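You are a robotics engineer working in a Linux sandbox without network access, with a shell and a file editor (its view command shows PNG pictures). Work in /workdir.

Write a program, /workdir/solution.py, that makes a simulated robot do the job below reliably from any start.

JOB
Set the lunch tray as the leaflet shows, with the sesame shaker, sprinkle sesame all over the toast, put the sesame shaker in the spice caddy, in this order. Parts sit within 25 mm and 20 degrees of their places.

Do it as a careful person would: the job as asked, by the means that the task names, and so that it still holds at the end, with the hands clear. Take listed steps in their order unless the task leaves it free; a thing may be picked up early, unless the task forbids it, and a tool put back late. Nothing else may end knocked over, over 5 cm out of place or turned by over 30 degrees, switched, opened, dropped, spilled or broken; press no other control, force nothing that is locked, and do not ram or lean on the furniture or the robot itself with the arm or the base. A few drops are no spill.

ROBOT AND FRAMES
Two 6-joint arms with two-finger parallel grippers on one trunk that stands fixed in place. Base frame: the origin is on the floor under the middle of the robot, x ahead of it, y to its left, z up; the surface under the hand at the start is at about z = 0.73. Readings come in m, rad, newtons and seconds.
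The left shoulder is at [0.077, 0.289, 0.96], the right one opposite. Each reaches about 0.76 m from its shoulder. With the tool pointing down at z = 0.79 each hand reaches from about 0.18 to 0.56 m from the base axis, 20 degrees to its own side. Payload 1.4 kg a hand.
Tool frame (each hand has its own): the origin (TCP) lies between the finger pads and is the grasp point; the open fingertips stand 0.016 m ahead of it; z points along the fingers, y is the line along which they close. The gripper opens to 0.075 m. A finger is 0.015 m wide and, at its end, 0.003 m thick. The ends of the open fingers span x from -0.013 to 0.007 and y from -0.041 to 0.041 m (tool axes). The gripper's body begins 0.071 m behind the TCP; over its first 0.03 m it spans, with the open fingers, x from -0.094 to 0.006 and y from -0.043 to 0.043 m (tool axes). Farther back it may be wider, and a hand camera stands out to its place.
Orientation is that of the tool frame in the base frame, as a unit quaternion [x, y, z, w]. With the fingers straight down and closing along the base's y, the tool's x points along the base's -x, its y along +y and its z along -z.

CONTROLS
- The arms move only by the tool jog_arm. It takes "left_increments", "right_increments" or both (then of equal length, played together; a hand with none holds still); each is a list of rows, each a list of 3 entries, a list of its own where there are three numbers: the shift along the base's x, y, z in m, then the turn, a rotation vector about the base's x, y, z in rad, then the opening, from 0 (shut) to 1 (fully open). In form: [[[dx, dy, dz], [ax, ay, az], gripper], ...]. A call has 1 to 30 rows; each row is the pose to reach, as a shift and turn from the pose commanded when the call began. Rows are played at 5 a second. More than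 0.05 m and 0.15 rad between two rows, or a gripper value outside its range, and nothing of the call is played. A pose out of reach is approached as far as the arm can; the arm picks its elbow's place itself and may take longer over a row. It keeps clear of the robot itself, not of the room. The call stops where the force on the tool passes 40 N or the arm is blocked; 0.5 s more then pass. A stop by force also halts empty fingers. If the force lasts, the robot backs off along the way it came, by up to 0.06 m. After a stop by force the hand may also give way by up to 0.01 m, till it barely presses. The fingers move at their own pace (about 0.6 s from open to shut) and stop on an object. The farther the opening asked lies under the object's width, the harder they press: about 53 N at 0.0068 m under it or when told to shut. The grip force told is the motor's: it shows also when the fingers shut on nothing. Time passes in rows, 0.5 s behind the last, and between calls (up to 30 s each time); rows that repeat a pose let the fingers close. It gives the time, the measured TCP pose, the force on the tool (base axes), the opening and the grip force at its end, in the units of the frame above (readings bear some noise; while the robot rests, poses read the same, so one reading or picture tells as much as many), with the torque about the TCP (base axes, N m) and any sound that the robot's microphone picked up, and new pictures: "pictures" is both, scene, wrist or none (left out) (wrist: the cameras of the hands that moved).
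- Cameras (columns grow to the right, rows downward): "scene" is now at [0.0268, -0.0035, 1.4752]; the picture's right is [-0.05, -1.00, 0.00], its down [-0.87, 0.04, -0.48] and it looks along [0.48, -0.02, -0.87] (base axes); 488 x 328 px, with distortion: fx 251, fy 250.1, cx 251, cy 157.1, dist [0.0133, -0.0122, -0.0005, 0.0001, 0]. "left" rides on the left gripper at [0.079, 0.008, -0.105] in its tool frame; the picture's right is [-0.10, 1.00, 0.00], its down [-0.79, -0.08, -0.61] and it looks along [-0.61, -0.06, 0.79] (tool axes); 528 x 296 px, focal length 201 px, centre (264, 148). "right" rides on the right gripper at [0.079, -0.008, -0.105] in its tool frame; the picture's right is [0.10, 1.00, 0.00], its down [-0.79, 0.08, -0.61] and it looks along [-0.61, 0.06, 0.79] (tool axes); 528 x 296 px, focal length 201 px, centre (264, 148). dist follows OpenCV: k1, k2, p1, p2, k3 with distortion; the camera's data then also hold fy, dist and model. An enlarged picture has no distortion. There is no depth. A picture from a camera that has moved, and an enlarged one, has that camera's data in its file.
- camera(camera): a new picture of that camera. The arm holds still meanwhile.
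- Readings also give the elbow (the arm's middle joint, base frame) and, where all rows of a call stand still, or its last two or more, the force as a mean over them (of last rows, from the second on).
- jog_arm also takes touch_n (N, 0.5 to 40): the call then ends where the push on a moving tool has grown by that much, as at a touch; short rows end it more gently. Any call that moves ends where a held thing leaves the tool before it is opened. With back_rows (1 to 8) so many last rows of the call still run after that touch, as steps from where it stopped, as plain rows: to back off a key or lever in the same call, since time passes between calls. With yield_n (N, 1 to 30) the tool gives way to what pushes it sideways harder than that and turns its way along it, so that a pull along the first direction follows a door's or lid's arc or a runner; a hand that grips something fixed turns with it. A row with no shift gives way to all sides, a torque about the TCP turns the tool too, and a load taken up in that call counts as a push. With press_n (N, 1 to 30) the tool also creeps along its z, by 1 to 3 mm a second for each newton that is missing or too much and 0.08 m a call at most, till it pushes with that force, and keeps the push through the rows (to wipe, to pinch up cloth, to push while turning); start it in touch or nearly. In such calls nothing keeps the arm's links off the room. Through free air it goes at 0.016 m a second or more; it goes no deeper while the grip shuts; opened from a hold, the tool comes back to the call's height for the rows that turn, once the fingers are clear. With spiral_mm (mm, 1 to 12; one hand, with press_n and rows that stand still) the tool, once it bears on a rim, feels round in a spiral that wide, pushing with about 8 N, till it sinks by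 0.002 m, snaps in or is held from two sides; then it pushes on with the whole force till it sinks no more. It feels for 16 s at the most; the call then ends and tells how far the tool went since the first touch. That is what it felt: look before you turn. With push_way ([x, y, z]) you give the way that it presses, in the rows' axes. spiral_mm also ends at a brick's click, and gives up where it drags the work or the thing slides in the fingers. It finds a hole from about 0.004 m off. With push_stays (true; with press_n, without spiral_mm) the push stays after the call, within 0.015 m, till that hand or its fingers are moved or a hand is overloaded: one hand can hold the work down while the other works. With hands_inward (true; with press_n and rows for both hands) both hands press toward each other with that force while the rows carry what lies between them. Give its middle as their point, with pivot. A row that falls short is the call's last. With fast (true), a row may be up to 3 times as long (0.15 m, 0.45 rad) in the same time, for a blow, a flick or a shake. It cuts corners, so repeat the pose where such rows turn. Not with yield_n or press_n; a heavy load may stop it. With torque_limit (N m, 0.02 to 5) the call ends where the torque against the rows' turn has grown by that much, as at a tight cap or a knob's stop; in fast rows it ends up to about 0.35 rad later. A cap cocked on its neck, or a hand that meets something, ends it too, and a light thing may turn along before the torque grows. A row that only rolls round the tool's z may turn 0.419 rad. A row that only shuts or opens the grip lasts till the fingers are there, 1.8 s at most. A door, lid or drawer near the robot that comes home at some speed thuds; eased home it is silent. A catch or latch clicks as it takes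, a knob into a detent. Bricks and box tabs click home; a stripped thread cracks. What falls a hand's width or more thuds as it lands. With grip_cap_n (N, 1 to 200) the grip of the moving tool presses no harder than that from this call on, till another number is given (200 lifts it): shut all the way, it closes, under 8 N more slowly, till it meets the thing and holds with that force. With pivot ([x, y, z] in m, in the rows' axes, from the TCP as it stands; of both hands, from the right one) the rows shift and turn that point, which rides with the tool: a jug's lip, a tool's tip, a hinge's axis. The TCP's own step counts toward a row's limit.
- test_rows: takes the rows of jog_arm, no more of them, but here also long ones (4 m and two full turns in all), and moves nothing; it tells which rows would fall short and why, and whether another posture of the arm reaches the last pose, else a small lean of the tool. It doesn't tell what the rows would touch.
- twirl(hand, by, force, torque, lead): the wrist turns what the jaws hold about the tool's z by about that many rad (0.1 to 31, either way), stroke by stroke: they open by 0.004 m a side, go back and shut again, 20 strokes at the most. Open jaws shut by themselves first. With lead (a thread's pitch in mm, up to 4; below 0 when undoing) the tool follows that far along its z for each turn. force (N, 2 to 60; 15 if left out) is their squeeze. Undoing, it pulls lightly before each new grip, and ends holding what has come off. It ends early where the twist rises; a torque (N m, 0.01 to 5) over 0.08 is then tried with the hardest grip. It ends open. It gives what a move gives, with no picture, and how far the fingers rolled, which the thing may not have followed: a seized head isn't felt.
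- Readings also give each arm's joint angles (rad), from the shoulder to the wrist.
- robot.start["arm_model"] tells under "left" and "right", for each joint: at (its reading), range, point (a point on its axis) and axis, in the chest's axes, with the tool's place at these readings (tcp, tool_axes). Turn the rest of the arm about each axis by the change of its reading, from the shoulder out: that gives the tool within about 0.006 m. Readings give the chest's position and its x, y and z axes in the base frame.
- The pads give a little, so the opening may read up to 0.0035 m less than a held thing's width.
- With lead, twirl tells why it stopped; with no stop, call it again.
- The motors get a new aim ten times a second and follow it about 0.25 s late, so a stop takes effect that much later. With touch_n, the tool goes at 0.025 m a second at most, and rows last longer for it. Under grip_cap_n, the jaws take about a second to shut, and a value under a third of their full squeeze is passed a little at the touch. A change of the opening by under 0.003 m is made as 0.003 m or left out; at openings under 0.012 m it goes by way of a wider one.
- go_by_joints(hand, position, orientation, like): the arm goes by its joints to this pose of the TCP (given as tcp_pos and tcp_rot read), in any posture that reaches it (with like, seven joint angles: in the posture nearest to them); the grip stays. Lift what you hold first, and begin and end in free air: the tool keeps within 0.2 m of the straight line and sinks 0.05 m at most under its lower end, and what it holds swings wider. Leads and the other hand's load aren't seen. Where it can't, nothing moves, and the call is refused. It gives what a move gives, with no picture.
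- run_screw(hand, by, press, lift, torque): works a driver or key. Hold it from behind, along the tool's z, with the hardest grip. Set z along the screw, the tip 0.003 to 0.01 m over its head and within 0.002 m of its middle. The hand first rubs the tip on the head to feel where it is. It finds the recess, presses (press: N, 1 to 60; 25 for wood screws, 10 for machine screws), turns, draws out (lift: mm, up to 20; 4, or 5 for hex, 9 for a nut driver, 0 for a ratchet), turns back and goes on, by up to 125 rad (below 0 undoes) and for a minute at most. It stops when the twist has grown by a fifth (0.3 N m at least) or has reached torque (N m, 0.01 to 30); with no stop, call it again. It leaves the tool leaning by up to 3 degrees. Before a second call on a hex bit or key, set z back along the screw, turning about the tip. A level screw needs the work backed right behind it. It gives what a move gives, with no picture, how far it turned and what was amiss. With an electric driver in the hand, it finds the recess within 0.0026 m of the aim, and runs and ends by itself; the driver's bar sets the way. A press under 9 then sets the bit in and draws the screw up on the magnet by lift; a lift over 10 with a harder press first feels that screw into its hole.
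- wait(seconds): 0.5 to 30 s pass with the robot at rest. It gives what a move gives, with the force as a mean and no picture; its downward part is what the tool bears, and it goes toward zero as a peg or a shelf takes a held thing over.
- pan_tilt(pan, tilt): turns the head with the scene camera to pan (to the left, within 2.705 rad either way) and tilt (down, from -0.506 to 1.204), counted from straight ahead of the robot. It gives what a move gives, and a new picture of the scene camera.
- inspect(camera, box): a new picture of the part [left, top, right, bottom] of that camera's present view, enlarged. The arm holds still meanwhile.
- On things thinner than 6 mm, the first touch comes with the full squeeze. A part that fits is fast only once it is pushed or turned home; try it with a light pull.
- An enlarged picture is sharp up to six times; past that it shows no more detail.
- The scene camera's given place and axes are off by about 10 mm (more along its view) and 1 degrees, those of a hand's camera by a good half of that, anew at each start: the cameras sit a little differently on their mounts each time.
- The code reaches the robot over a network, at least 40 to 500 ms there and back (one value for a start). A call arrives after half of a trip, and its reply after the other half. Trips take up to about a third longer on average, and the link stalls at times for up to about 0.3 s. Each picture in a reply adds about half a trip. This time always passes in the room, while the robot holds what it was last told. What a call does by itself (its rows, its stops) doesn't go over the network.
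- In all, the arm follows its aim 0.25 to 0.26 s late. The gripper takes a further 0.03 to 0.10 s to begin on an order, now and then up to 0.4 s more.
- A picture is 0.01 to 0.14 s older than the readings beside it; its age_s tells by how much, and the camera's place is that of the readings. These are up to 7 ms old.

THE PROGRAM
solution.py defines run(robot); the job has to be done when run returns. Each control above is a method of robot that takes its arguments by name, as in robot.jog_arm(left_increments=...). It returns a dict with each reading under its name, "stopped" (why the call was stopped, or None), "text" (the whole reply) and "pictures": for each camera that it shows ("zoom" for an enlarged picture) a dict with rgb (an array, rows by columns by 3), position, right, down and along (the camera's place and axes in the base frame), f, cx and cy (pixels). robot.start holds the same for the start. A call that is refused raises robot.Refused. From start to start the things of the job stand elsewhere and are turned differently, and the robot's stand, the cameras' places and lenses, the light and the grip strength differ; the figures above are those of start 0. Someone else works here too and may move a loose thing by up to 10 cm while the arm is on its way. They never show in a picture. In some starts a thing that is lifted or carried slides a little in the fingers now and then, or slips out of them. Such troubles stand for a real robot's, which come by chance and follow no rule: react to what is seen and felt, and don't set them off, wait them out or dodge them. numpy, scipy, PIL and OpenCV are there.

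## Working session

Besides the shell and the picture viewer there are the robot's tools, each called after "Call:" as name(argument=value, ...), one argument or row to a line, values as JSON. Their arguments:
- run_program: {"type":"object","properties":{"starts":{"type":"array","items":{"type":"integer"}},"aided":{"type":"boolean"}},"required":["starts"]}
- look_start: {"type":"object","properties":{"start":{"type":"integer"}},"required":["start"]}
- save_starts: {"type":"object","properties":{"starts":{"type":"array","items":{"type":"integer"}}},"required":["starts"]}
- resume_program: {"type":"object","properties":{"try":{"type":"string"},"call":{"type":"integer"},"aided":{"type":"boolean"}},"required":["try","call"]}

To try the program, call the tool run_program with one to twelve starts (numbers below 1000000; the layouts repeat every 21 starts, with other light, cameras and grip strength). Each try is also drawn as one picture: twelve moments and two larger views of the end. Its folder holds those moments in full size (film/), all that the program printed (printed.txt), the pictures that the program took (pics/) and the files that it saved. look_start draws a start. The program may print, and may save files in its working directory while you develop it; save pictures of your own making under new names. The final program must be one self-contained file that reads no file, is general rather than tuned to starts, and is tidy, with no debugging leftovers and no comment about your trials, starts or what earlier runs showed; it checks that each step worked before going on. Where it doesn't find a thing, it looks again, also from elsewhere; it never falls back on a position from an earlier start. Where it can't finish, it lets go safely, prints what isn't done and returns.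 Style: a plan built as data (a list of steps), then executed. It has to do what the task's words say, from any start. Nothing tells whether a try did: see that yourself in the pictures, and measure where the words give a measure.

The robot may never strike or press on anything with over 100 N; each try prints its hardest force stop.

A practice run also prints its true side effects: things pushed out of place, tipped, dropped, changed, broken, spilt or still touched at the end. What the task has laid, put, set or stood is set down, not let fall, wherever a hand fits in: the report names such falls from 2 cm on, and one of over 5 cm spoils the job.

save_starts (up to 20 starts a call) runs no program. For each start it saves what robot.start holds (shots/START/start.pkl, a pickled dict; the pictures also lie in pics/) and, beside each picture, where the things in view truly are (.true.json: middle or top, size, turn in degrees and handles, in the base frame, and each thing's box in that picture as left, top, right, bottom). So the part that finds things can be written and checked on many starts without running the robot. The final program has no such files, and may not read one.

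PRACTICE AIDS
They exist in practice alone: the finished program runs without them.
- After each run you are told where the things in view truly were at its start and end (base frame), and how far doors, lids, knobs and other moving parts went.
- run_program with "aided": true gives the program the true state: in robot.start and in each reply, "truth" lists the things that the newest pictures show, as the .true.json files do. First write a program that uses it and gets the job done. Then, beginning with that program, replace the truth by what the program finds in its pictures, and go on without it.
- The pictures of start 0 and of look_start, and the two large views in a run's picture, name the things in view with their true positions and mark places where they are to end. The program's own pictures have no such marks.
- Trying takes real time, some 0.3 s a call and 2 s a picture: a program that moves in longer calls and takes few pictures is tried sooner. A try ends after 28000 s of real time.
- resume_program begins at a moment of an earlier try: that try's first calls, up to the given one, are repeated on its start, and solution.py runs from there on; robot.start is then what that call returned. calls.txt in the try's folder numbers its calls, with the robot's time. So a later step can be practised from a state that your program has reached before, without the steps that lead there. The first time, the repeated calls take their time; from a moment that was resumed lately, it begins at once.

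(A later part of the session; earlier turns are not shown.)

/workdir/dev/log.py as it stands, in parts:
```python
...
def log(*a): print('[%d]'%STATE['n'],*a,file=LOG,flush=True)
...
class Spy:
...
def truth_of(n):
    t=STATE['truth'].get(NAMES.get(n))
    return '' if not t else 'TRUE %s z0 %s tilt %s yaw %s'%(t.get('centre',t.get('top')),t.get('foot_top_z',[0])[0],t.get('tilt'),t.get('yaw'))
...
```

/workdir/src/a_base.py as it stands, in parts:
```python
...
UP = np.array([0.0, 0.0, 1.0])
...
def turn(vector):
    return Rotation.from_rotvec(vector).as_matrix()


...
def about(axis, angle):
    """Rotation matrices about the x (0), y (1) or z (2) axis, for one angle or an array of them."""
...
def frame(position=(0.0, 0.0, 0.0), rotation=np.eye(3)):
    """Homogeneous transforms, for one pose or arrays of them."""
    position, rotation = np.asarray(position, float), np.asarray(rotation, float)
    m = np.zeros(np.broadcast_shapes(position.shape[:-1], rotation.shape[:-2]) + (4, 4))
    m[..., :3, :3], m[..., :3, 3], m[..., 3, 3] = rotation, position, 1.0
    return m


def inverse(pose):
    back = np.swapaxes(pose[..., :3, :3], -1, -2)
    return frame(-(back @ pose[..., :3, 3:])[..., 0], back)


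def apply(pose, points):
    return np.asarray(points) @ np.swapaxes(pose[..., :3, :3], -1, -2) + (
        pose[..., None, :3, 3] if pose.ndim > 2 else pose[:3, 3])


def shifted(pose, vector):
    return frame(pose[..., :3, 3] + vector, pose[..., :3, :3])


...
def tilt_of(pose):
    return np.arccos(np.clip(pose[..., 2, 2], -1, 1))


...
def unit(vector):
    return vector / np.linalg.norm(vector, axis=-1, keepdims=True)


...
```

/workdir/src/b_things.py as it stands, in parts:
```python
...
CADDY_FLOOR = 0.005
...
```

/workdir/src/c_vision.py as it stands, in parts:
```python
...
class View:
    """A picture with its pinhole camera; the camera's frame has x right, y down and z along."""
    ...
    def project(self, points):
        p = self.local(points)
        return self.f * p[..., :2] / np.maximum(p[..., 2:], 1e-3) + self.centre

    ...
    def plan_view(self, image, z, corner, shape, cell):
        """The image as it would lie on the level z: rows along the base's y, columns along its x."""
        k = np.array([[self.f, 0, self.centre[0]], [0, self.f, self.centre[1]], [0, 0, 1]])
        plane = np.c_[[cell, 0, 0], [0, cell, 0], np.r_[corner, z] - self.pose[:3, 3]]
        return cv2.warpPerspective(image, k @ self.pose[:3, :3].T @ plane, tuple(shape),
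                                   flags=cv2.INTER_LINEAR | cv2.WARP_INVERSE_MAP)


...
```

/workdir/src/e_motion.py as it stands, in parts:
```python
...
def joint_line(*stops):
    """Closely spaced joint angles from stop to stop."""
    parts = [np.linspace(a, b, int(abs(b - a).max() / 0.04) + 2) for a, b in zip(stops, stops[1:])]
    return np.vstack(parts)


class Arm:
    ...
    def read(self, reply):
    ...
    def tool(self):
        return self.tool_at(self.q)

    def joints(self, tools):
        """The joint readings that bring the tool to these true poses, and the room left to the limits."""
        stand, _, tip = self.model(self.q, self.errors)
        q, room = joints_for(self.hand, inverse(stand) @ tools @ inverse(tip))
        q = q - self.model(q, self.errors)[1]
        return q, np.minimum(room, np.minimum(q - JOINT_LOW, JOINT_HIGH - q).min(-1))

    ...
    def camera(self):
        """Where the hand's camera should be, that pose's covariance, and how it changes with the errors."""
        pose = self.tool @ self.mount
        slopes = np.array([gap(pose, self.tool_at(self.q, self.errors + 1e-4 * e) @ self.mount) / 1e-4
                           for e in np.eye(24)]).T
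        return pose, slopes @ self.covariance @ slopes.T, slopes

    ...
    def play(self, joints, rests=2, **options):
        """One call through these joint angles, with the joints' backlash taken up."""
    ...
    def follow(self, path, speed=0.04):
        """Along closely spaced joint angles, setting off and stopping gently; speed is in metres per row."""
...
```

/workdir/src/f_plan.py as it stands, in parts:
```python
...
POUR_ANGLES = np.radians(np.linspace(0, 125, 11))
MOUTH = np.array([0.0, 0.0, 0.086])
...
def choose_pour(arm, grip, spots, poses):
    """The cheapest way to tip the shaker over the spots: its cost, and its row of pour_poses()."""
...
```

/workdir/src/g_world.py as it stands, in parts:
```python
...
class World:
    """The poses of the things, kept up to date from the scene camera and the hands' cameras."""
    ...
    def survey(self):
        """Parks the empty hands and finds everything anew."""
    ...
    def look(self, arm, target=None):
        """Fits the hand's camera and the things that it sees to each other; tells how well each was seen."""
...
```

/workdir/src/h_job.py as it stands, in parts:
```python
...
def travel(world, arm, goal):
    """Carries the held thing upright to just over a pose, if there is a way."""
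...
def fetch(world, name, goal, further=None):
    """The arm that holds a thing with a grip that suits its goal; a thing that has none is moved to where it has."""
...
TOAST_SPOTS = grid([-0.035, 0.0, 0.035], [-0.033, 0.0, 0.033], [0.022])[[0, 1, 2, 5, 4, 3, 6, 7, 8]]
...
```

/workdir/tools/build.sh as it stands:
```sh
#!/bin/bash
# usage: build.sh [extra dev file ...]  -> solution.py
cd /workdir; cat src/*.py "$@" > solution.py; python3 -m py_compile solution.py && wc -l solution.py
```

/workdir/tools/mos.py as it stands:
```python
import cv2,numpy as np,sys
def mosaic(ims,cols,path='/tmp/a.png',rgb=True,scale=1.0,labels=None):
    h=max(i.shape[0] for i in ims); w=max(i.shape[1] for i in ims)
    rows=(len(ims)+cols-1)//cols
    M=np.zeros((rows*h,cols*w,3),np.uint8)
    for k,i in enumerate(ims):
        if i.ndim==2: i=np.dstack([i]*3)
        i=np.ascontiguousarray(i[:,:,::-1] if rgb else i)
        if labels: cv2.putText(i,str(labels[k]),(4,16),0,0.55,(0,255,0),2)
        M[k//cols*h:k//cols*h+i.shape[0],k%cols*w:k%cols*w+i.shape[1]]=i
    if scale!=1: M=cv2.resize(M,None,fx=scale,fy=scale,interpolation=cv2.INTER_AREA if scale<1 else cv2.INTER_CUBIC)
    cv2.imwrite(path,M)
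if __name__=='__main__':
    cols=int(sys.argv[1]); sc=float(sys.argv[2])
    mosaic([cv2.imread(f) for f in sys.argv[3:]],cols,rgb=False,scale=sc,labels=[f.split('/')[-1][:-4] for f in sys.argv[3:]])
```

```bash
cd /workdir; cat > /tmp/q.py <<'E'
exec(open('/workdir/tools/dv.py').read())
D=pickle.load(open(sys.argv[1]+'/pour.pkl','rb')); t=D[0]['toast']; ims=[]
for a,b in zip(D,D[1:]):
    d=np.linalg.norm(cv2.GaussianBlur(b['plan']-a['plan'],(0,0),0.7),axis=2)
    pk=np.argwhere((d>22)&(d==cv2.dilate(d,np.ones((3,3)))))[:,::-1]; p=pk*0.0006+t[:2,3]-0.1
    sh=b['shaker']; m=apply(sh,MOUTH); h=np.arctan2(sh[1,2],sh[0,2]); rel=(p-m[:2])@about(2,h)[:2,:2]*1000
    print('amp',b['amp'],'n',len(p),'mouth h %.0f'%((m[2]-t[2,3]-0.02)*1000),'head %.0f'%np.degrees(h),'median',np.median(rel,0).round() if len(p) else '','iqr/1.35',(np.subtract(*np.percentile(rel,[75,25],0))/1.35).round() if len(p) else '',
      'before',((apply(b['before'],MOUTH)-m)@about(2,h)*1000).round(),'after',((apply(b['after'],MOUTH)-m)@about(2,h)*1000).round())
    im=np.clip(b['plan']*0.6+d[...,None]*2.5,0,255).astype(np.uint8); u=((m[:2]-t[:2,3]+0.1)/0.0006); cv2.arrowedLine(im,tuple(u.astype(int)),tuple((u+40*np.array([np.cos(h),np.sin(h)])).astype(int)),(0,0,255),1); ims.append(im)
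ims.append(D[-1]['plan'].clip(0,255).astype(np.uint8))
mosaic(ims,5,scale=0.9)
E
python /tmp/q.py runs/036_start0; grep -E "TAKE|look" runs/036_start0/log.txt | tail -4 | cut -c1-250
```

```text
amp 0.045 n 1582 mouth h 68 head 60 median [29.  6.] iqr/1.35 [62. 62.] before [ 0. -1. -2.] after [0. 0. 2.]
amp 0.045 n 249 mouth h 68 head 60 median [17. -8.] iqr/1.35 [15. 16.] before [-0.  0. -1.] after [ 1. -0.  4.]
amp 0.045 n 198 mouth h 67 head 60 median [  3. -13.] iqr/1.35 [23. 13.] before [-1. -0.  1.] after [-1.  0.  1.]
amp 0.03 n 33 mouth h 67 head 60 median [-15.   1.] iqr/1.35 [ 6. 10.] before [-1.  0.  1.] after [ 1. -2. -0.]
amp 0.03 n 41 mouth h 66 head 60 median [  4. -32.] iqr/1.35 [12.  6.] before [-2.  1. -1.] after [ 2. -2.  3.]
amp 0.045 n 200 mouth h 73 head 60 median [13.  4.] iqr/1.35 [20. 20.] before [1. 1. 0.] after [ 1. -1.  1.]
amp 0.045 n 94 mouth h 66 head 60 median [ 20. -12.] iqr/1.35 [10. 14.] before [ 1. -1. -0.] after [0. 1. 1.]
amp 0.045 n 136 mouth h 68 head 60 median [19. -4.] iqr/1.35 [14. 16.] before [ 0. -1. -0.] after [-0.  2.  1.]
amp 0.045 n 120 mouth h 68 head 60 median [ 19. -10.] iqr/1.35 [10. 14.] before [ 0. -1. -2.] after [-1. -1.  3.]
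amp 0.045 n 140 mouth h 68 head 60 median [21. -1.] iqr/1.35 [17. 11.] before [ 1. -1. -1.] after [0. 2. 1.]
amp 0.045 n 94 mouth h 68 head 60 median [ 14. -13.] iqr/1.35 [15. 12.] before [ 0. -1. -0.] after [1. 1. 1.]
amp 0.045 n 111 mouth h 67 head 60 median [12. -8.] iqr/1.35 [16. 14.] before [0. 0. 0.] after [ 1. -1.  2.]
amp 0.045 n 39 mouth h 67 head 60 median [11. -8.] iqr/1.35 [9. 7.] before [-1.  0.  0.] after [1. 0. 1.]
amp 0.045 n 122 mouth h 66 head 60 median [ 11. -11.] iqr/1.35 [14. 11.] before [ 0. -1. -0.] after [-1. -0.  0.]
[22] look l shaker d [ 0  0  1  1 -3  0] tra 0.86/22 pla 1.00/22 bow 0.21/19 mil 0.22/32 jel 0.34/32 man 1.00/42 sal 0.61/23 sha 1.00/16 | shaker pos [580.5 259.3 729.8] tilt 0.0 TRUE [0.607, 0.265, 0.773] z0 0.73 tilt 0 yaw 20.0
[29] look l None d [-2  0 -1 -1  2 -2] tra 0.81/32 bow 0.00/11 mil 0.15/39 jel 0.05/19 man 0.81/31 sal 0.31/26 cad 0.26/31 sha 0.65/20 | shaker pos [579.4 259.4 739.2] tilt 1.6 TRUE [0.606, 0.264, 0.783] z0 0.74 tilt 0 yaw 21.0
[34] look l plate d [-1 -1  0  2 -4 -5] tra 0.27/11 pla 0.86/36 jel 0.14/37 man 0.00/17 sal 0.15/59 cad 0.64/22 sha 0.50/20 | shaker pos [352.8  53.5 781.1] tilt 4.5 TRUE [0.376, 0.064, 0.825] z0 0.781 tilt 2 yaw 111.0
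[161] look l None d [-1  0  1 -2 -2 -3] tra 0.57/14 pla 0.82/38 jel 0.11/35 man 0.00/16 sal 0.25/53 cad 0.80/20 sha 0.75/20 | shaker pos [350.7  53.9 777.8] tilt 4.2 TRUE [0.375, 0.062, 0.82] z0 0.776 tilt 4 yaw 110.0
```

View /tmp/a.png

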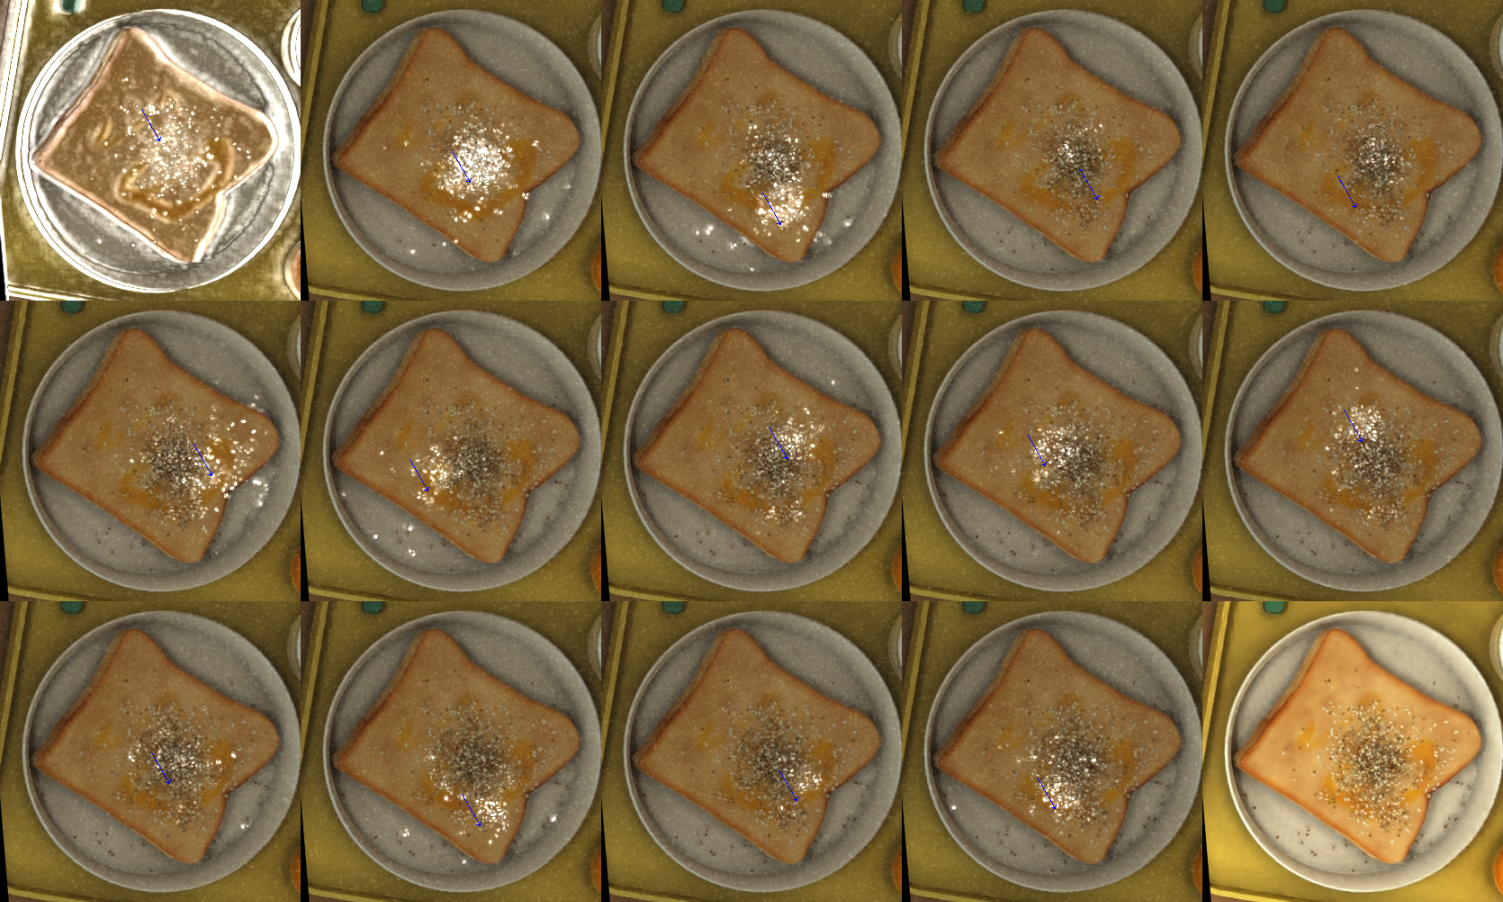

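```bash
cd /workdir; cat runs/036_start0/log.txt | head -30 | cut -c1-250
```

```text
[7] sticks_out True
[7] scan missing  tra0.76 lea0.97 pla0.94 toa0.81 bow0.65 mil0.61 jel0.85 man0.93 sal0.91 spo1.00 cad0.88 sha0.59
[7] sticks_out True
[7] scan missing  tra0.74 lea0.97 pla0.94 toa0.79 bow0.69 mil0.62 jel0.87 man0.93 sal0.91 spo1.00 cad0.88 sha0.59
[10] mount [-10.2   5.1   5.1  -1.8  -1.4   0.2]
[11] look l None d [-27 -16   1 -39 -33  66] tra 0.90/31 pla 1.00/33 bow 0.69/42 jel 0.88/33 sal 0.88/32 spo 1.00/58 cad 0.94/33 | 
[13] look l None d [ 1  0  0  7 -7  1] tra 0.89/35 pla 1.00/57 bow 0.69/29 mil 0.50/42 jel 0.78/45 man 1.00/20 sal 0.83/29 spo 0.93/44 | 
[15] look l None d [ 0 -2  0 -7 -9  4] tra 0.73/26 pla 1.00/57 bow 0.61/33 mil 0.86/59 jel 0.81/36 man 1.00/20 sal 0.79/43 sha 1.00/16 | 
[17] TAKE shaker left tilt 56 at [-1.6  1.6 48.3] cpu 5
[20] look l shaker d [  1   0   4  -3 -13  -5] tra 0.95/19 pla 1.00/23 bow 0.71/31 mil 0.48/33 jel 0.75/32 man 1.00/17 sal 0.68/22 sha 1.00/16 | shaker pos [582.1 256.9 729.9] tilt 0.0 TRUE [0.607, 0.265, 0.773] z0 0.73 tilt 0 yaw 20.0
[22] look l shaker d [ 0  0  1  1 -3  0] tra 0.86/22 pla 1.00/22 bow 0.21/19 mil 0.22/32 jel 0.34/32 man 1.00/42 sal 0.61/23 sha 1.00/16 | shaker pos [580.5 259.3 729.8] tilt 0.0 TRUE [0.607, 0.265, 0.773] z0 0.73 tilt 0 yaw 20.0
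[26]   fingers 0.000 width 0.0413 grip 24.7 F [-0.7  0.8  3.6]
[29] look l None d [-2  0 -1 -1  2 -2] tra 0.81/32 bow 0.00/11 mil 0.15/39 jel 0.05/19 man 0.81/31 sal 0.31/26 cad 0.26/31 sha 0.65/20 | shaker pos [579.4 259.4 739.2] tilt 1.6 TRUE [0.606, 0.264, 0.783] z0 0.74 tilt 0 yaw 21.0
[33]   travel heights [12. 48.] cost 0.35
[33]   pour heading 60 mouth z [67.7 67.7 73.5 66.9 67.7 67.7 65.7 65.7 66.9]
[34] look l plate d [-1 -1  0  2 -4 -5] tra 0.27/11 pla 0.86/36 jel 0.14/37 man 0.00/17 sal 0.15/59 cad 0.64/22 sha 0.50/20 | shaker pos [352.8  53.5 781.1] tilt 4.5 TRUE [0.376, 0.064, 0.825] z0 0.781 tilt 2 yaw 111.0
[161] look l None d [-1  0  1 -2 -2 -3] tra 0.57/14 pla 0.82/38 jel 0.11/35 man 0.00/16 sal 0.25/53 cad 0.80/20 sha 0.75/20 | shaker pos [350.7  53.9 777.8] tilt 4.2 TRUE [0.375, 0.062, 0.82] z0 0.776 tilt 4 yaw 110.0
```

```bash
cd /workdir; cat > dev/t_pour.py <<'E'
def run(robot):
    w=World(Spy(robot)); robot=w.robot; w.taken={'straw','spoon'}
    def snap():
        toast=T0; middle=w.lens.project(toast[:3,3]+0.02*UP)
        box=np.r_[middle-[51,34],middle+[51,34]].astype(int).tolist()
        view=View(robot.inspect(camera='scene',box=box)['pictures']['zoom'],w.gains,w.eye)
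        return view.plan_view(view.rgb,toast[2,3]+0.02,toast[:2,3]-0.1,(334,334),0.0006)
    try:
        w.survey(); T0=w.poses['toast'].copy()
        spots=apply(T0,TOAST_SPOTS)-0.015*np.array([0.5,0.87,0])
        arm=fetch(w,'shaker',lambda: w.poses['caddy']@frame([0,0,CADDY_FLOOR]),lambda arm,grip: choose_pour(arm,grip,spots,w.poses)[0])
        cost,S=choose_pour(arm,arm.grip,spots,w.poses)
        travel(w,arm,shifted(S[0],-0.012*UP)); w.look(arm,'plate')
        tipping=arm.joints(S[:len(POUR_ANGLES)]@arm.grip)[0]
        high0=arm.joints(shifted(S[0],0.05*UP)@arm.grip)[0]; away=high0+[-0.9,0,0,0,0,0]
        arm.follow(joint_line(arm.q,high0,away)); out=[dict(plan=snap(),toast=T0)]; arm.follow(joint_line(arm.q,high0,tipping[0]))
        for order,amp,n in (([0,2,8,6],0.045,1),([1,3,7,5],0.045,1),([6,8,2,0],0.045,2),([5,7,3,1],0.04,1),([0,2,8,6],0.055,1),([1,3,7,5],0.045,1),([0,2,8,6],0.045,1),([1,3,7,5],0.055,1)):
            arm.follow(tipping,0.03); shs=[]
            for k in order:
                sh=S[len(POUR_ANGLES)+k]; shs.append(sh)
                low,high=(arm.joints(shifted(sh,-back*sh[:3,2])@arm.grip)[0] for back in (0.0,amp))
                arm.follow(joint_line(arm.q,low),0.02)
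                arm.play([high,low]*n,fast=True)
            arm.follow(tipping[::-1],0.03); arm.follow(joint_line(arm.q,high0,away))
            out.append(dict(plan=snap(),shakers=shs,amp=amp,n=n))
            arm.follow(joint_line(arm.q,high0,tipping[0]))
        pickle.dump(out,open('pour.pkl','wb')); w.look(arm)
    except Exception: print(traceback.format_exc()[-500:])
E
tools/build.sh dev/log.py dev/t_pour.py
cat > /tmp/q.py <<'E'
exec(open('/workdir/tools/dv.py').read())
D=pickle.load(open(sys.argv[1]+'/pour.pkl','rb')); t=D[0]['toast']; ims=[]; lab=[]
for a,b in zip(D,D[1:]):
    d=np.linalg.norm(cv2.GaussianBlur(b['plan']-a['plan'],(0,0),0.7),axis=2)
    pk=np.argwhere((d>22)&(d==cv2.dilate(d,np.ones((3,3)))))[:,::-1]; p=pk*0.0006+t[:2,3]-0.1
    im=np.clip(b['plan']*0.6+d[...,None]*2.5,0,255).astype(np.uint8); cs=[]
    for k,sh in enumerate(b['shakers']):
        m=apply(sh,MOUTH); h=np.arctan2(sh[1,2],sh[0,2]); hv=np.array([np.cos(h),np.sin(h)])
        cs.append(int((np.linalg.norm(p-m[:2]-0.015*hv,axis=1)<0.025).sum()))
        u=((m[:2]-t[:2,3]+0.1)/0.0006); cv2.arrowedLine(im,tuple(u.astype(int)),tuple((u+25*hv).astype(int)),(0,0,255),1); cv2.putText(im,str(k),tuple(u.astype(int)),0,0.4,(0,255,0))
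    print(b['amp'],b['n'],'total',len(p),cs,'head %.0f'%np.degrees(h)); ims.append(im); lab.append('%g x%d'%(b['amp'],b['n']))
ims.append(D[-1]['plan'].clip(0,255).astype(np.uint8))
mosaic(ims,5,scale=0.9,labels=lab+[''])
E
```

```text
1778 solution.py
```

Call:
resume_program(
  try="030_start0",
  call=311,
)

```text
start 0: the program ran to its end; ended at 1115 s after 158 calls; force stops 0; side effects: ln shaker is still touched; picture: runs/037_start0/film.png
truly, at the start (base frame, m): lunch tray middle [0.417, -0.001, 0.738], turned -80.0 degrees; toast plate middle [0.366, 0.338, 0.74], turned -78.0 degrees; goulash bowl middle [0.3, -0.295, 0.758], turned -89.0 degrees; sprout salad dish middle [0.428, -0.292, 0.747], turned -99.0 degrees; small milk pack middle [0.253, -0.449, 0.766], turned -90.0 degrees; mandarin middle [0.439, -0.428, 0.75], turned 102.0 degrees; grape jelly cup middle [0.451, -0.569, 0.747], turned -43.0 degrees; school spoon middle [0.532, -0.384, 0.746], turned -102.0 degrees; drinking straw middle [0.583, -0.26, 0.797], turned -108.0 degrees; sesame shaker middle [0.607, 0.265, 0.773], turned 20.0 degrees; honey toast middle [0.367, 0.338, 0.743]; caddy top [0.589, 0.389, 0.735], turned -86.0 degrees; spoon rest middle [0.533, -0.377, 0.736], turned -102.0 degrees
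truly, at the end (base frame, m): lunch tray middle [0.417, -0.001, 0.738], turned -80.0 degrees; toast plate middle [0.373, 0.06, 0.744], turned -57.0 degrees; goulash bowl middle [0.418, -0.11, 0.762], turned -99.0 degrees; sprout salad dish middle [0.5, -0.008, 0.751], turned -112.0 degrees; small milk pack middle [0.526, -0.115, 0.77], turned -80.0 degrees; mandarin middle [0.489, 0.143, 0.754], turned 96.0 degrees; grape jelly cup middle [0.5, 0.074, 0.751], turned -48.0 degrees; school spoon middle [0.33, -0.107, 0.738], turned -80.0 degrees; drinking straw middle [0.527, -0.115, 0.799], turned -123.0 degrees; sesame shaker middle [0.365, 0.049, 0.819], turned 110.0 degrees; honey toast middle [0.372, 0.058, 0.747]; caddy top [0.589, 0.389, 0.735], turned -86.0 degrees; straw holder middle [0.583, -0.26, 0.747], turned -108.0 degrees; school lunch leaflet middle [0.763, -0.006, 0.863], turned -87.0 degrees; spice caddy middle [0.589, 0.389, 0.741], turned -86.0 degrees
```

```bash
cd /workdir; python /tmp/q.py runs/037_start0
```

```text
0.045 1 total 11 [0, 8, 0, 0] head 60
0.045 1 total 48 [15, 11, 3, 4] head 60
0.045 2 total 215 [28, 14, 29, 7] head 60
0.04 1 total 7 [7, 0, 0, 0] head 60
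0.055 1 total 22 [4, 1, 0, 8] head 60
0.045 1 total 27 [15, 2, 3, 1] head 60
0.045 1 total 31 [6, 0, 0, 5] head 60
0.055 1 total 51 [30, 9, 0, 2] head 60
```

View /tmp/a.png

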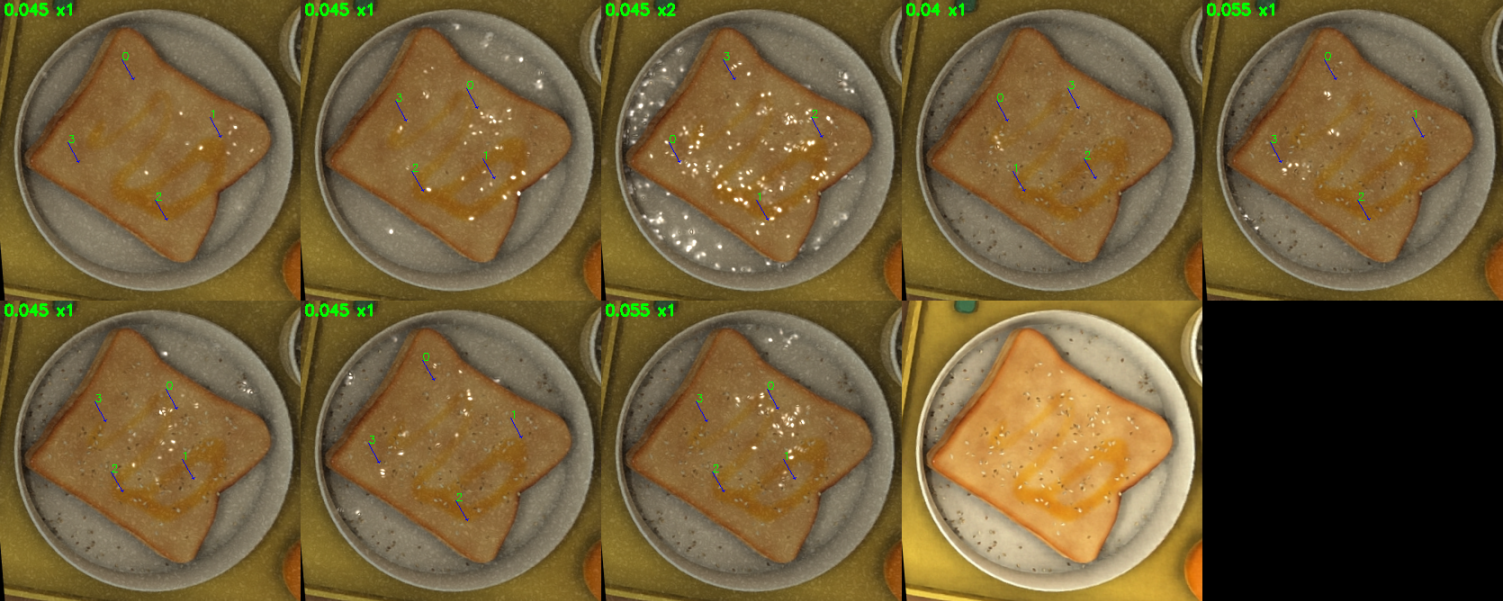

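```bash
cd /workdir; grep -E "TAKE|look|pour|fingers|  ! " runs/037_start0/log.txt | tail -8 | cut -c1-250; python - <<'E'
exec(open('/workdir/tools/dv.py').read())
a=pickle.load(open('runs/036_start0/pour.pkl','rb')); b=pickle.load(open('runs/037_start0/pour.pkl','rb'))
print(a[1]['shaker'],a[1]['before'],b[1]['shakers'][0],sep='\n')
E
sed -n 30,62p runs/036_start0/calls.txt | tr '\n' ';'; echo; sed -n 34,70p runs/037_start0/calls.txt | tr '\n' ';'; ls runs/037_start0/film
```

```text
[17] TAKE shaker left tilt 56 at [-1.6  1.6 48.3] cpu 5
[20] look l shaker d [  1   0   4  -1 -15  -7] tra 0.94/18 pla 1.00/22 bow 0.67/30 mil 0.48/33 jel 0.75/32 man 0.93/15 sal 0.62/21 sha 1.00/16 | shaker pos [582.2 256.8 729.9] tilt 0.0 
[22] look l shaker d [-1  1  0  1 -3  0] tra 0.82/22 pla 0.95/20 bow 0.22/18 mil 0.22/32 jel 0.34/32 man 1.00/42 sal 0.50/24 sha 1.00/16 | shaker pos [581.2 258.  729.9] tilt 0.0 
[25]   fingers 0.000 width 0.0413 grip 25.3 F [-2.  -0.5  4. ]
[28] look l None d [-1  0 -1 -1  2 -1] tra 0.69/32 bow 0.00/9 mil 0.15/40 jel 0.04/24 man 0.85/27 sal 0.19/26 cad 0.36/28 sha 0.71/21 | shaker pos [580.8 258.2 740.1] tilt 2.2 
[31]   pour heading 60 mouth z [66.1 66.1 72.8 72.8 66.1 66.1 64.1 60.7 66.6]
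[32] look l plate d [  0   0   1  -6 -14  -3] tra 0.75/12 pla 0.87/69 jel 0.06/35 man 0.00/15 sal 0.17/54 cad 0.73/22 sha 0.71/21 | shaker pos [341.7  38.7 781.7] tilt 1.0 
[156] look l None d [ 0  0  0 -2 -5 -1] tra 0.62/13 pla 0.89/37 bow 0.12/8 jel 0.09/34 man 0.00/14 sal 0.14/49 cad 0.77/22 sha 0.71/21 | shaker pos [338.2  37.9 776.5] tilt 0.9 
[[-0.681 -0.607  0.41   0.305]
 [-0.18   0.681  0.709 -0.038]
 [-0.709  0.41  -0.574  0.871]
 [ 0.     0.     0.     1.   ]]
[[-0.681 -0.61   0.406  0.306]
 [-0.181  0.677  0.714 -0.038]
 [-0.71   0.412 -0.571  0.869]
 [ 0.     0.     0.     1.   ]]
[[-0.681 -0.607  0.41   0.293]
 [-0.18   0.681  0.709 -0.069]
 [-0.709  0.41  -0.574  0.869]
 [ 0.     0.     0.     1.   ]]
30 72.6 s jog_arm;31 74.3 s jog_arm;32 74.6 s camera;33 76.6 s jog_arm;34 82.5 s jog_arm;35 82.9 s camera;36 84.8 s jog_arm;37 85.2 s camera;38 87.8 s jog_arm;39 89.5 s jog_arm;40 91.2 s jog_arm;41 93.3 s jog_arm;42 95.0 s jog_arm;43 97.5 s jog_arm;44 101.3 s jog_arm;45 105.6 s jog_arm;46 105.9 s inspect;47 106.5 s inspect;48 107.0 s inspect;49 107.5 s inspect;50 108.0 s inspect;51 108.5 s inspect;52 114.2 s jog_arm;53 118.7 s jog_arm;54 119.0 s inspect;55 119.6 s camera;56 124.0 s jog_arm;57 124.4 s inspect;58 125.0 s camera;59 130.9 s jog_arm;60 131.3 s camera;61 135.5 s jog_arm;62 140.0 s jog_arm;
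34 82.5 s jog_arm;35 82.9 s camera;36 84.8 s jog_arm;37 85.2 s camera;38 87.8 s jog_arm;39 89.5 s jog_arm;40 91.2 s jog_arm;41 93.3 s jog_arm;42 95.0 s jog_arm;43 97.5 s jog_arm;44 101.3 s jog_arm;45 105.6 s jog_arm;46 105.9 s inspect;47 106.5 s inspect;48 107.0 s inspect;49 107.5 s inspect;50 108.0 s inspect;51 108.5 s inspect;52 114.2 s jog_arm;53 118.7 s jog_arm;54 119.0 s inspect;55 119.6 s camera;56 124.0 s jog_arm;57 124.4 s inspect;58 125.0 s camera;59 130.9 s jog_arm;60 131.3 s camera;61 135.5 s jog_arm;62 140.0 s jog_arm;63 144.2 s jog_arm;64 148.6 s jog_arm;65 149.0 s camera;66 151.7 s jog_arm;67 152.1 s camera;68 154.0 s jog_arm;69 156.3 s jog_arm;70 159.0 s jog_arm;00_639s.png
01_648s.png
02_684s.png
03_721s.png
04_764s.png
05_806s.png
06_895s.png
07_943s.png
08_993s.png
09_1046s.png
10_1104s.png
11_1115s.png
```

```bash
cd /workdir; ls runs/0[12]*/s[0-9]*.png | tr '\n' ' '; grep -h "pour" runs/01*/log.txt runs/02*/log.txt | head
```

```text
runs/014_start1/s064_0.png runs/014_start1/s069_125none0.png runs/014_start1/s075_125wait6.png runs/014_start1/s081_125axis0.02.png runs/014_start1/s087_125axis0.045.png runs/014_start1/s093_125side0.02.png runs/014_start1/s098_140none0.png runs/014_start1/s104_140wait6.png runs/014_start1/s110_140axis0.02.png runs/014_start1/s116_115axis0.03.png runs/014_start1/s122_140axis0.045.png [69] pour 2.9850702930673862 1.0471975511965976 0.2617993877991494
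[60] pour 145 inf 3.926990816987241 0.2617993877991494
[60] pour 140 4.135777127754657 0.7853981633974483 5.759586531581287grep: runs/02*/log.txt: No such file or directory
```

```bash
cd /workdir; python tools/mos.py 6 0.63 runs/014_start1/s[0-9]*.png
```

```text
(no output)
```

View /tmp/a.png

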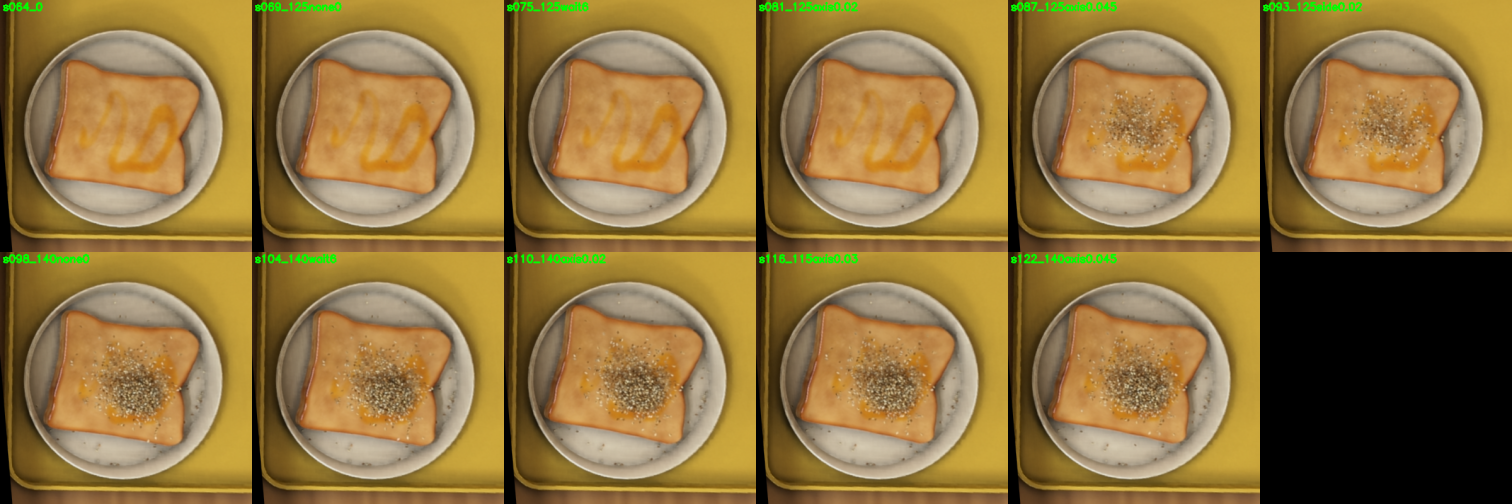

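```bash
cd /workdir; cat > dev/t_pour.py <<'E'
POUR_ANGLES=np.radians(np.linspace(0,136,18))
def run(robot):
    w=World(Spy(robot)); robot=w.robot; w.taken={'straw','spoon'}
    def snap():
        toast=T0; middle=w.lens.project(toast[:3,3]+0.02*UP)
        box=np.r_[middle-[51,34],middle+[51,34]].astype(int).tolist()
        view=View(robot.inspect(camera='scene',box=box)['pictures']['zoom'],w.gains,w.eye)
        return view.plan_view(view.rgb,toast[2,3]+0.02,toast[:2,3]-0.1,(334,334),0.0006)
    try:
        w.survey(); T0=w.poses['toast'].copy()
        spots=apply(T0,TOAST_SPOTS)
        arm=fetch(w,'shaker',lambda: w.poses['caddy']@frame([0,0,CADDY_FLOOR]),lambda arm,grip: choose_pour(arm,grip,spots,w.poses)[0])
        cost,S=choose_pour(arm,arm.grip,spots,w.poses); log('cost',cost)
        travel(w,arm,shifted(S[0],-0.012*UP)); w.look(arm,'plate')
        tipping=arm.joints(S[:14]@arm.grip)[0]
        high0=arm.joints(shifted(S[0],0.05*UP)@arm.grip)[0]; away=high0+[-0.9,0,0,0,0,0]
        arm.follow(joint_line(arm.q,high0,away)); out=[dict(plan=snap(),toast=T0)]; arm.follow(joint_line(arm.q,high0,tipping[0]))
        for k,(deg,secs) in enumerate(((120,2),(124,2),(127,2),(130,2),(127,8),(130,0.5),(130,6),(133,2),(136,2))):
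            arm.follow(tipping,0.03); sh=S[len(POUR_ANGLES)+k]
            def at(d):
                R=turn(unit(np.cross(UP,sh[:3,2]))*np.radians(d-136))@sh[:3,:3]
                return frame(apply(sh,MOUTH)+0.0007*(136-d)*UP-R@MOUTH,R)
            q0,q1=(arm.joints(at(d)@arm.grip)[0] for d in (110,deg))
            arm.follow(joint_line(arm.q,q0),0.02); arm.follow(joint_line(arm.q,q1),0.02)
            robot.camera(camera=arm.hand); log('deg',deg,'model %.1f'%np.degrees(tilt_of(arm.tool@inverse(arm.grip))),truth_of('shaker'))
            robot.wait(seconds=secs)
            arm.follow(joint_line(arm.q,q0),0.03)
            arm.follow(tipping[::-1],0.03); arm.follow(joint_line(arm.q,high0,away))
            out.append(dict(plan=snap(),shakers=[at(deg)],amp=deg,n=secs))
            arm.follow(joint_line(arm.q,high0,tipping[0]))
        pickle.dump(out,open('pour.pkl','wb')); w.look(arm)
    except Exception: print(traceback.format_exc()[-500:])
E
tools/build.sh dev/log.py dev/t_pour.py
```

```text
1782 solution.py
```

Call:
resume_program(
  try="030_start0",
  call=311,
  aided=true,
)

```text
start 0: the program ran to its end; ended at 1122 s after 146 calls; force stops 0; side effects: ln shaker is still touched; picture: runs/038_start0/film.png
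truly, at the start (base frame, m): lunch tray middle [0.417, -0.001, 0.738], turned -80.0 degrees; toast plate middle [0.366, 0.338, 0.74], turned -78.0 degrees; goulash bowl middle [0.3, -0.295, 0.758], turned -89.0 degrees; sprout salad dish middle [0.428, -0.292, 0.747], turned -99.0 degrees; small milk pack middle [0.253, -0.449, 0.766], turned -90.0 degrees; mandarin middle [0.439, -0.428, 0.75], turned 102.0 degrees; grape jelly cup middle [0.451, -0.569, 0.747], turned -43.0 degrees; school spoon middle [0.532, -0.384, 0.746], turned -102.0 degrees; drinking straw middle [0.583, -0.26, 0.797], turned -108.0 degrees; sesame shaker middle [0.607, 0.265, 0.773], turned 20.0 degrees; honey toast middle [0.367, 0.338, 0.743]; caddy top [0.589, 0.389, 0.735], turned -86.0 degrees; spoon rest middle [0.533, -0.377, 0.736], turned -102.0 degrees
truly, at the end (base frame, m): lunch tray middle [0.417, -0.001, 0.738], turned -80.0 degrees; toast plate middle [0.373, 0.06, 0.744], turned -57.0 degrees; goulash bowl middle [0.418, -0.11, 0.762], turned -99.0 degrees; sprout salad dish middle [0.5, -0.008, 0.751], turned -112.0 degrees; small milk pack middle [0.526, -0.115, 0.77], turned -80.0 degrees; mandarin middle [0.489, 0.143, 0.754], turned 96.0 degrees; grape jelly cup middle [0.5, 0.074, 0.751], turned -48.0 degrees; school spoon middle [0.33, -0.107, 0.738], turned -80.0 degrees; drinking straw middle [0.527, -0.115, 0.799], turned -123.0 degrees; sesame shaker middle [0.373, 0.061, 0.82], turned 110.0 degrees; honey toast middle [0.372, 0.058, 0.747]; caddy top [0.589, 0.389, 0.735], turned -86.0 degrees; school lunch leaflet middle [0.763, -0.006, 0.863], turned -87.0 degrees; straw holder middle [0.583, -0.26, 0.747], turned -108.0 degrees; spice caddy middle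 [0.589, 0.389, 0.741], turned -86.0 degrees
```

```bash
cd /workdir; python /tmp/q.py runs/038_start0; grep -E "deg|cost|pour|TAKE" runs/038_start0/log.txt | cut -c1-200
```

```text
120 2 total 1 [0] head 60
124 2 total 6 [3] head 60
127 2 total 59 [23] head 60
130 2 total 248 [118] head 60
127 8 total 5 [2] head 60
130 0.5 total 30 [7] head 60
130 6 total 14 [1] head 60
133 2 total 231 [76] head 60
136 2 total 361 [144] head 60
[17] TAKE shaker left tilt 56 at [-1.6  1.6 48.3] cpu 12
[28] cost 3.7922719368135476
[31]   travel heights [12.  48.1] cost 0.35
[31]   pour heading 60 mouth z [78.9 82.  87.1 87.1 79.1 78.9 76.9 72.  82. ]
[40] deg 120 model 119.6 TRUE [0.34, -0.019, 0.863] z0 0.816 tilt 119 yaw 171.0
[52] deg 124 model 123.7 TRUE [0.369, 0.001, 0.864] z0 0.816 tilt 123 yaw 174.0
[64] deg 127 model 127.2 TRUE [0.399, 0.021, 0.869] z0 0.82 tilt 126 yaw 175.0
[76] deg 130 model 129.9 TRUE [0.381, 0.05, 0.869] z0 0.819 tilt 129 yaw 177.0
[88] deg 127 model 127.1 TRUE [0.351, 0.03, 0.863] z0 0.813 tilt 126 yaw 175.0
[100] deg 130 model 129.8 TRUE [0.322, 0.012, 0.861] z0 0.811 tilt 129 yaw 177.0
[112] deg 130 model 129.7 TRUE [0.304, 0.04, 0.86] z0 0.811 tilt 128 yaw 176.0
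[124] deg 133 model 133.1 TRUE [0.336, 0.059, 0.854] z0 0.803 tilt 131 yaw 178.0
[136] deg 136 model 136.2 TRUE [0.363, 0.08, 0.863] z0 0.811 tilt 134 yaw 179.0
```

View /tmp/a.png

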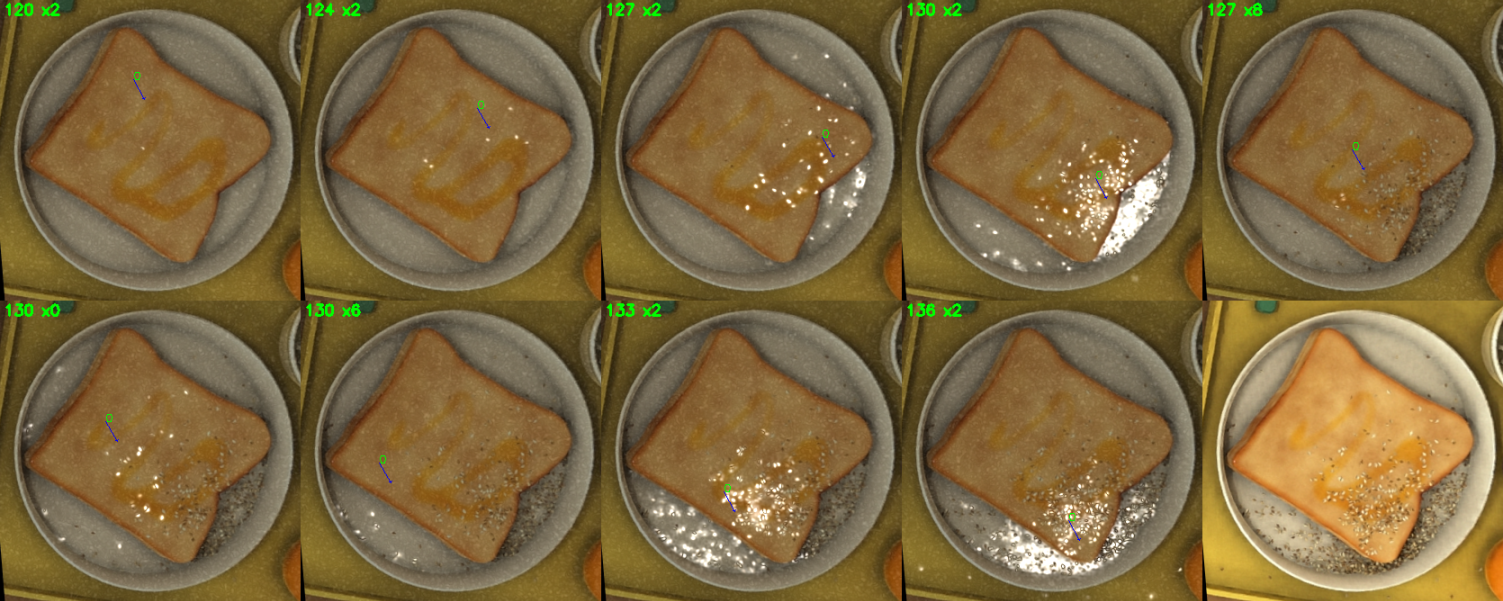

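```bash
cd /workdir
python - <<'E'
import cv2,numpy as np,sys,glob,pickle
sys.path.insert(0,'tools'); from mos import mosaic
exec(open('/workdir/tools/dv.py').read())
ims=[]
im=cv2.imread('runs/030_start0/v439.jpg')[...,::-1]; print(im.shape)
ims.append(im[130:330,250:470])
for f in sorted(glob.glob('runs/034_start*/s007.pkl')+glob.glob('runs/034_start*/s0*.pkl')[:0]):
    d=pickle.load(open(f,'rb')); im=cv2.imdecode(d['jpg'],1); p=(d['poses']['shaker'][:3,3]+[0,0,0.04]-d['pose'][:3,3])@d['pose'][:3,:3]; u=d['f']*p[:2]/p[2]+d['centre']
    ims.append(cv2.getRectSubPix(im,(220,200),tuple(u)))
mosaic(ims,4,scale=1.7)
E
```

```text
(645, 1403, 3)
```

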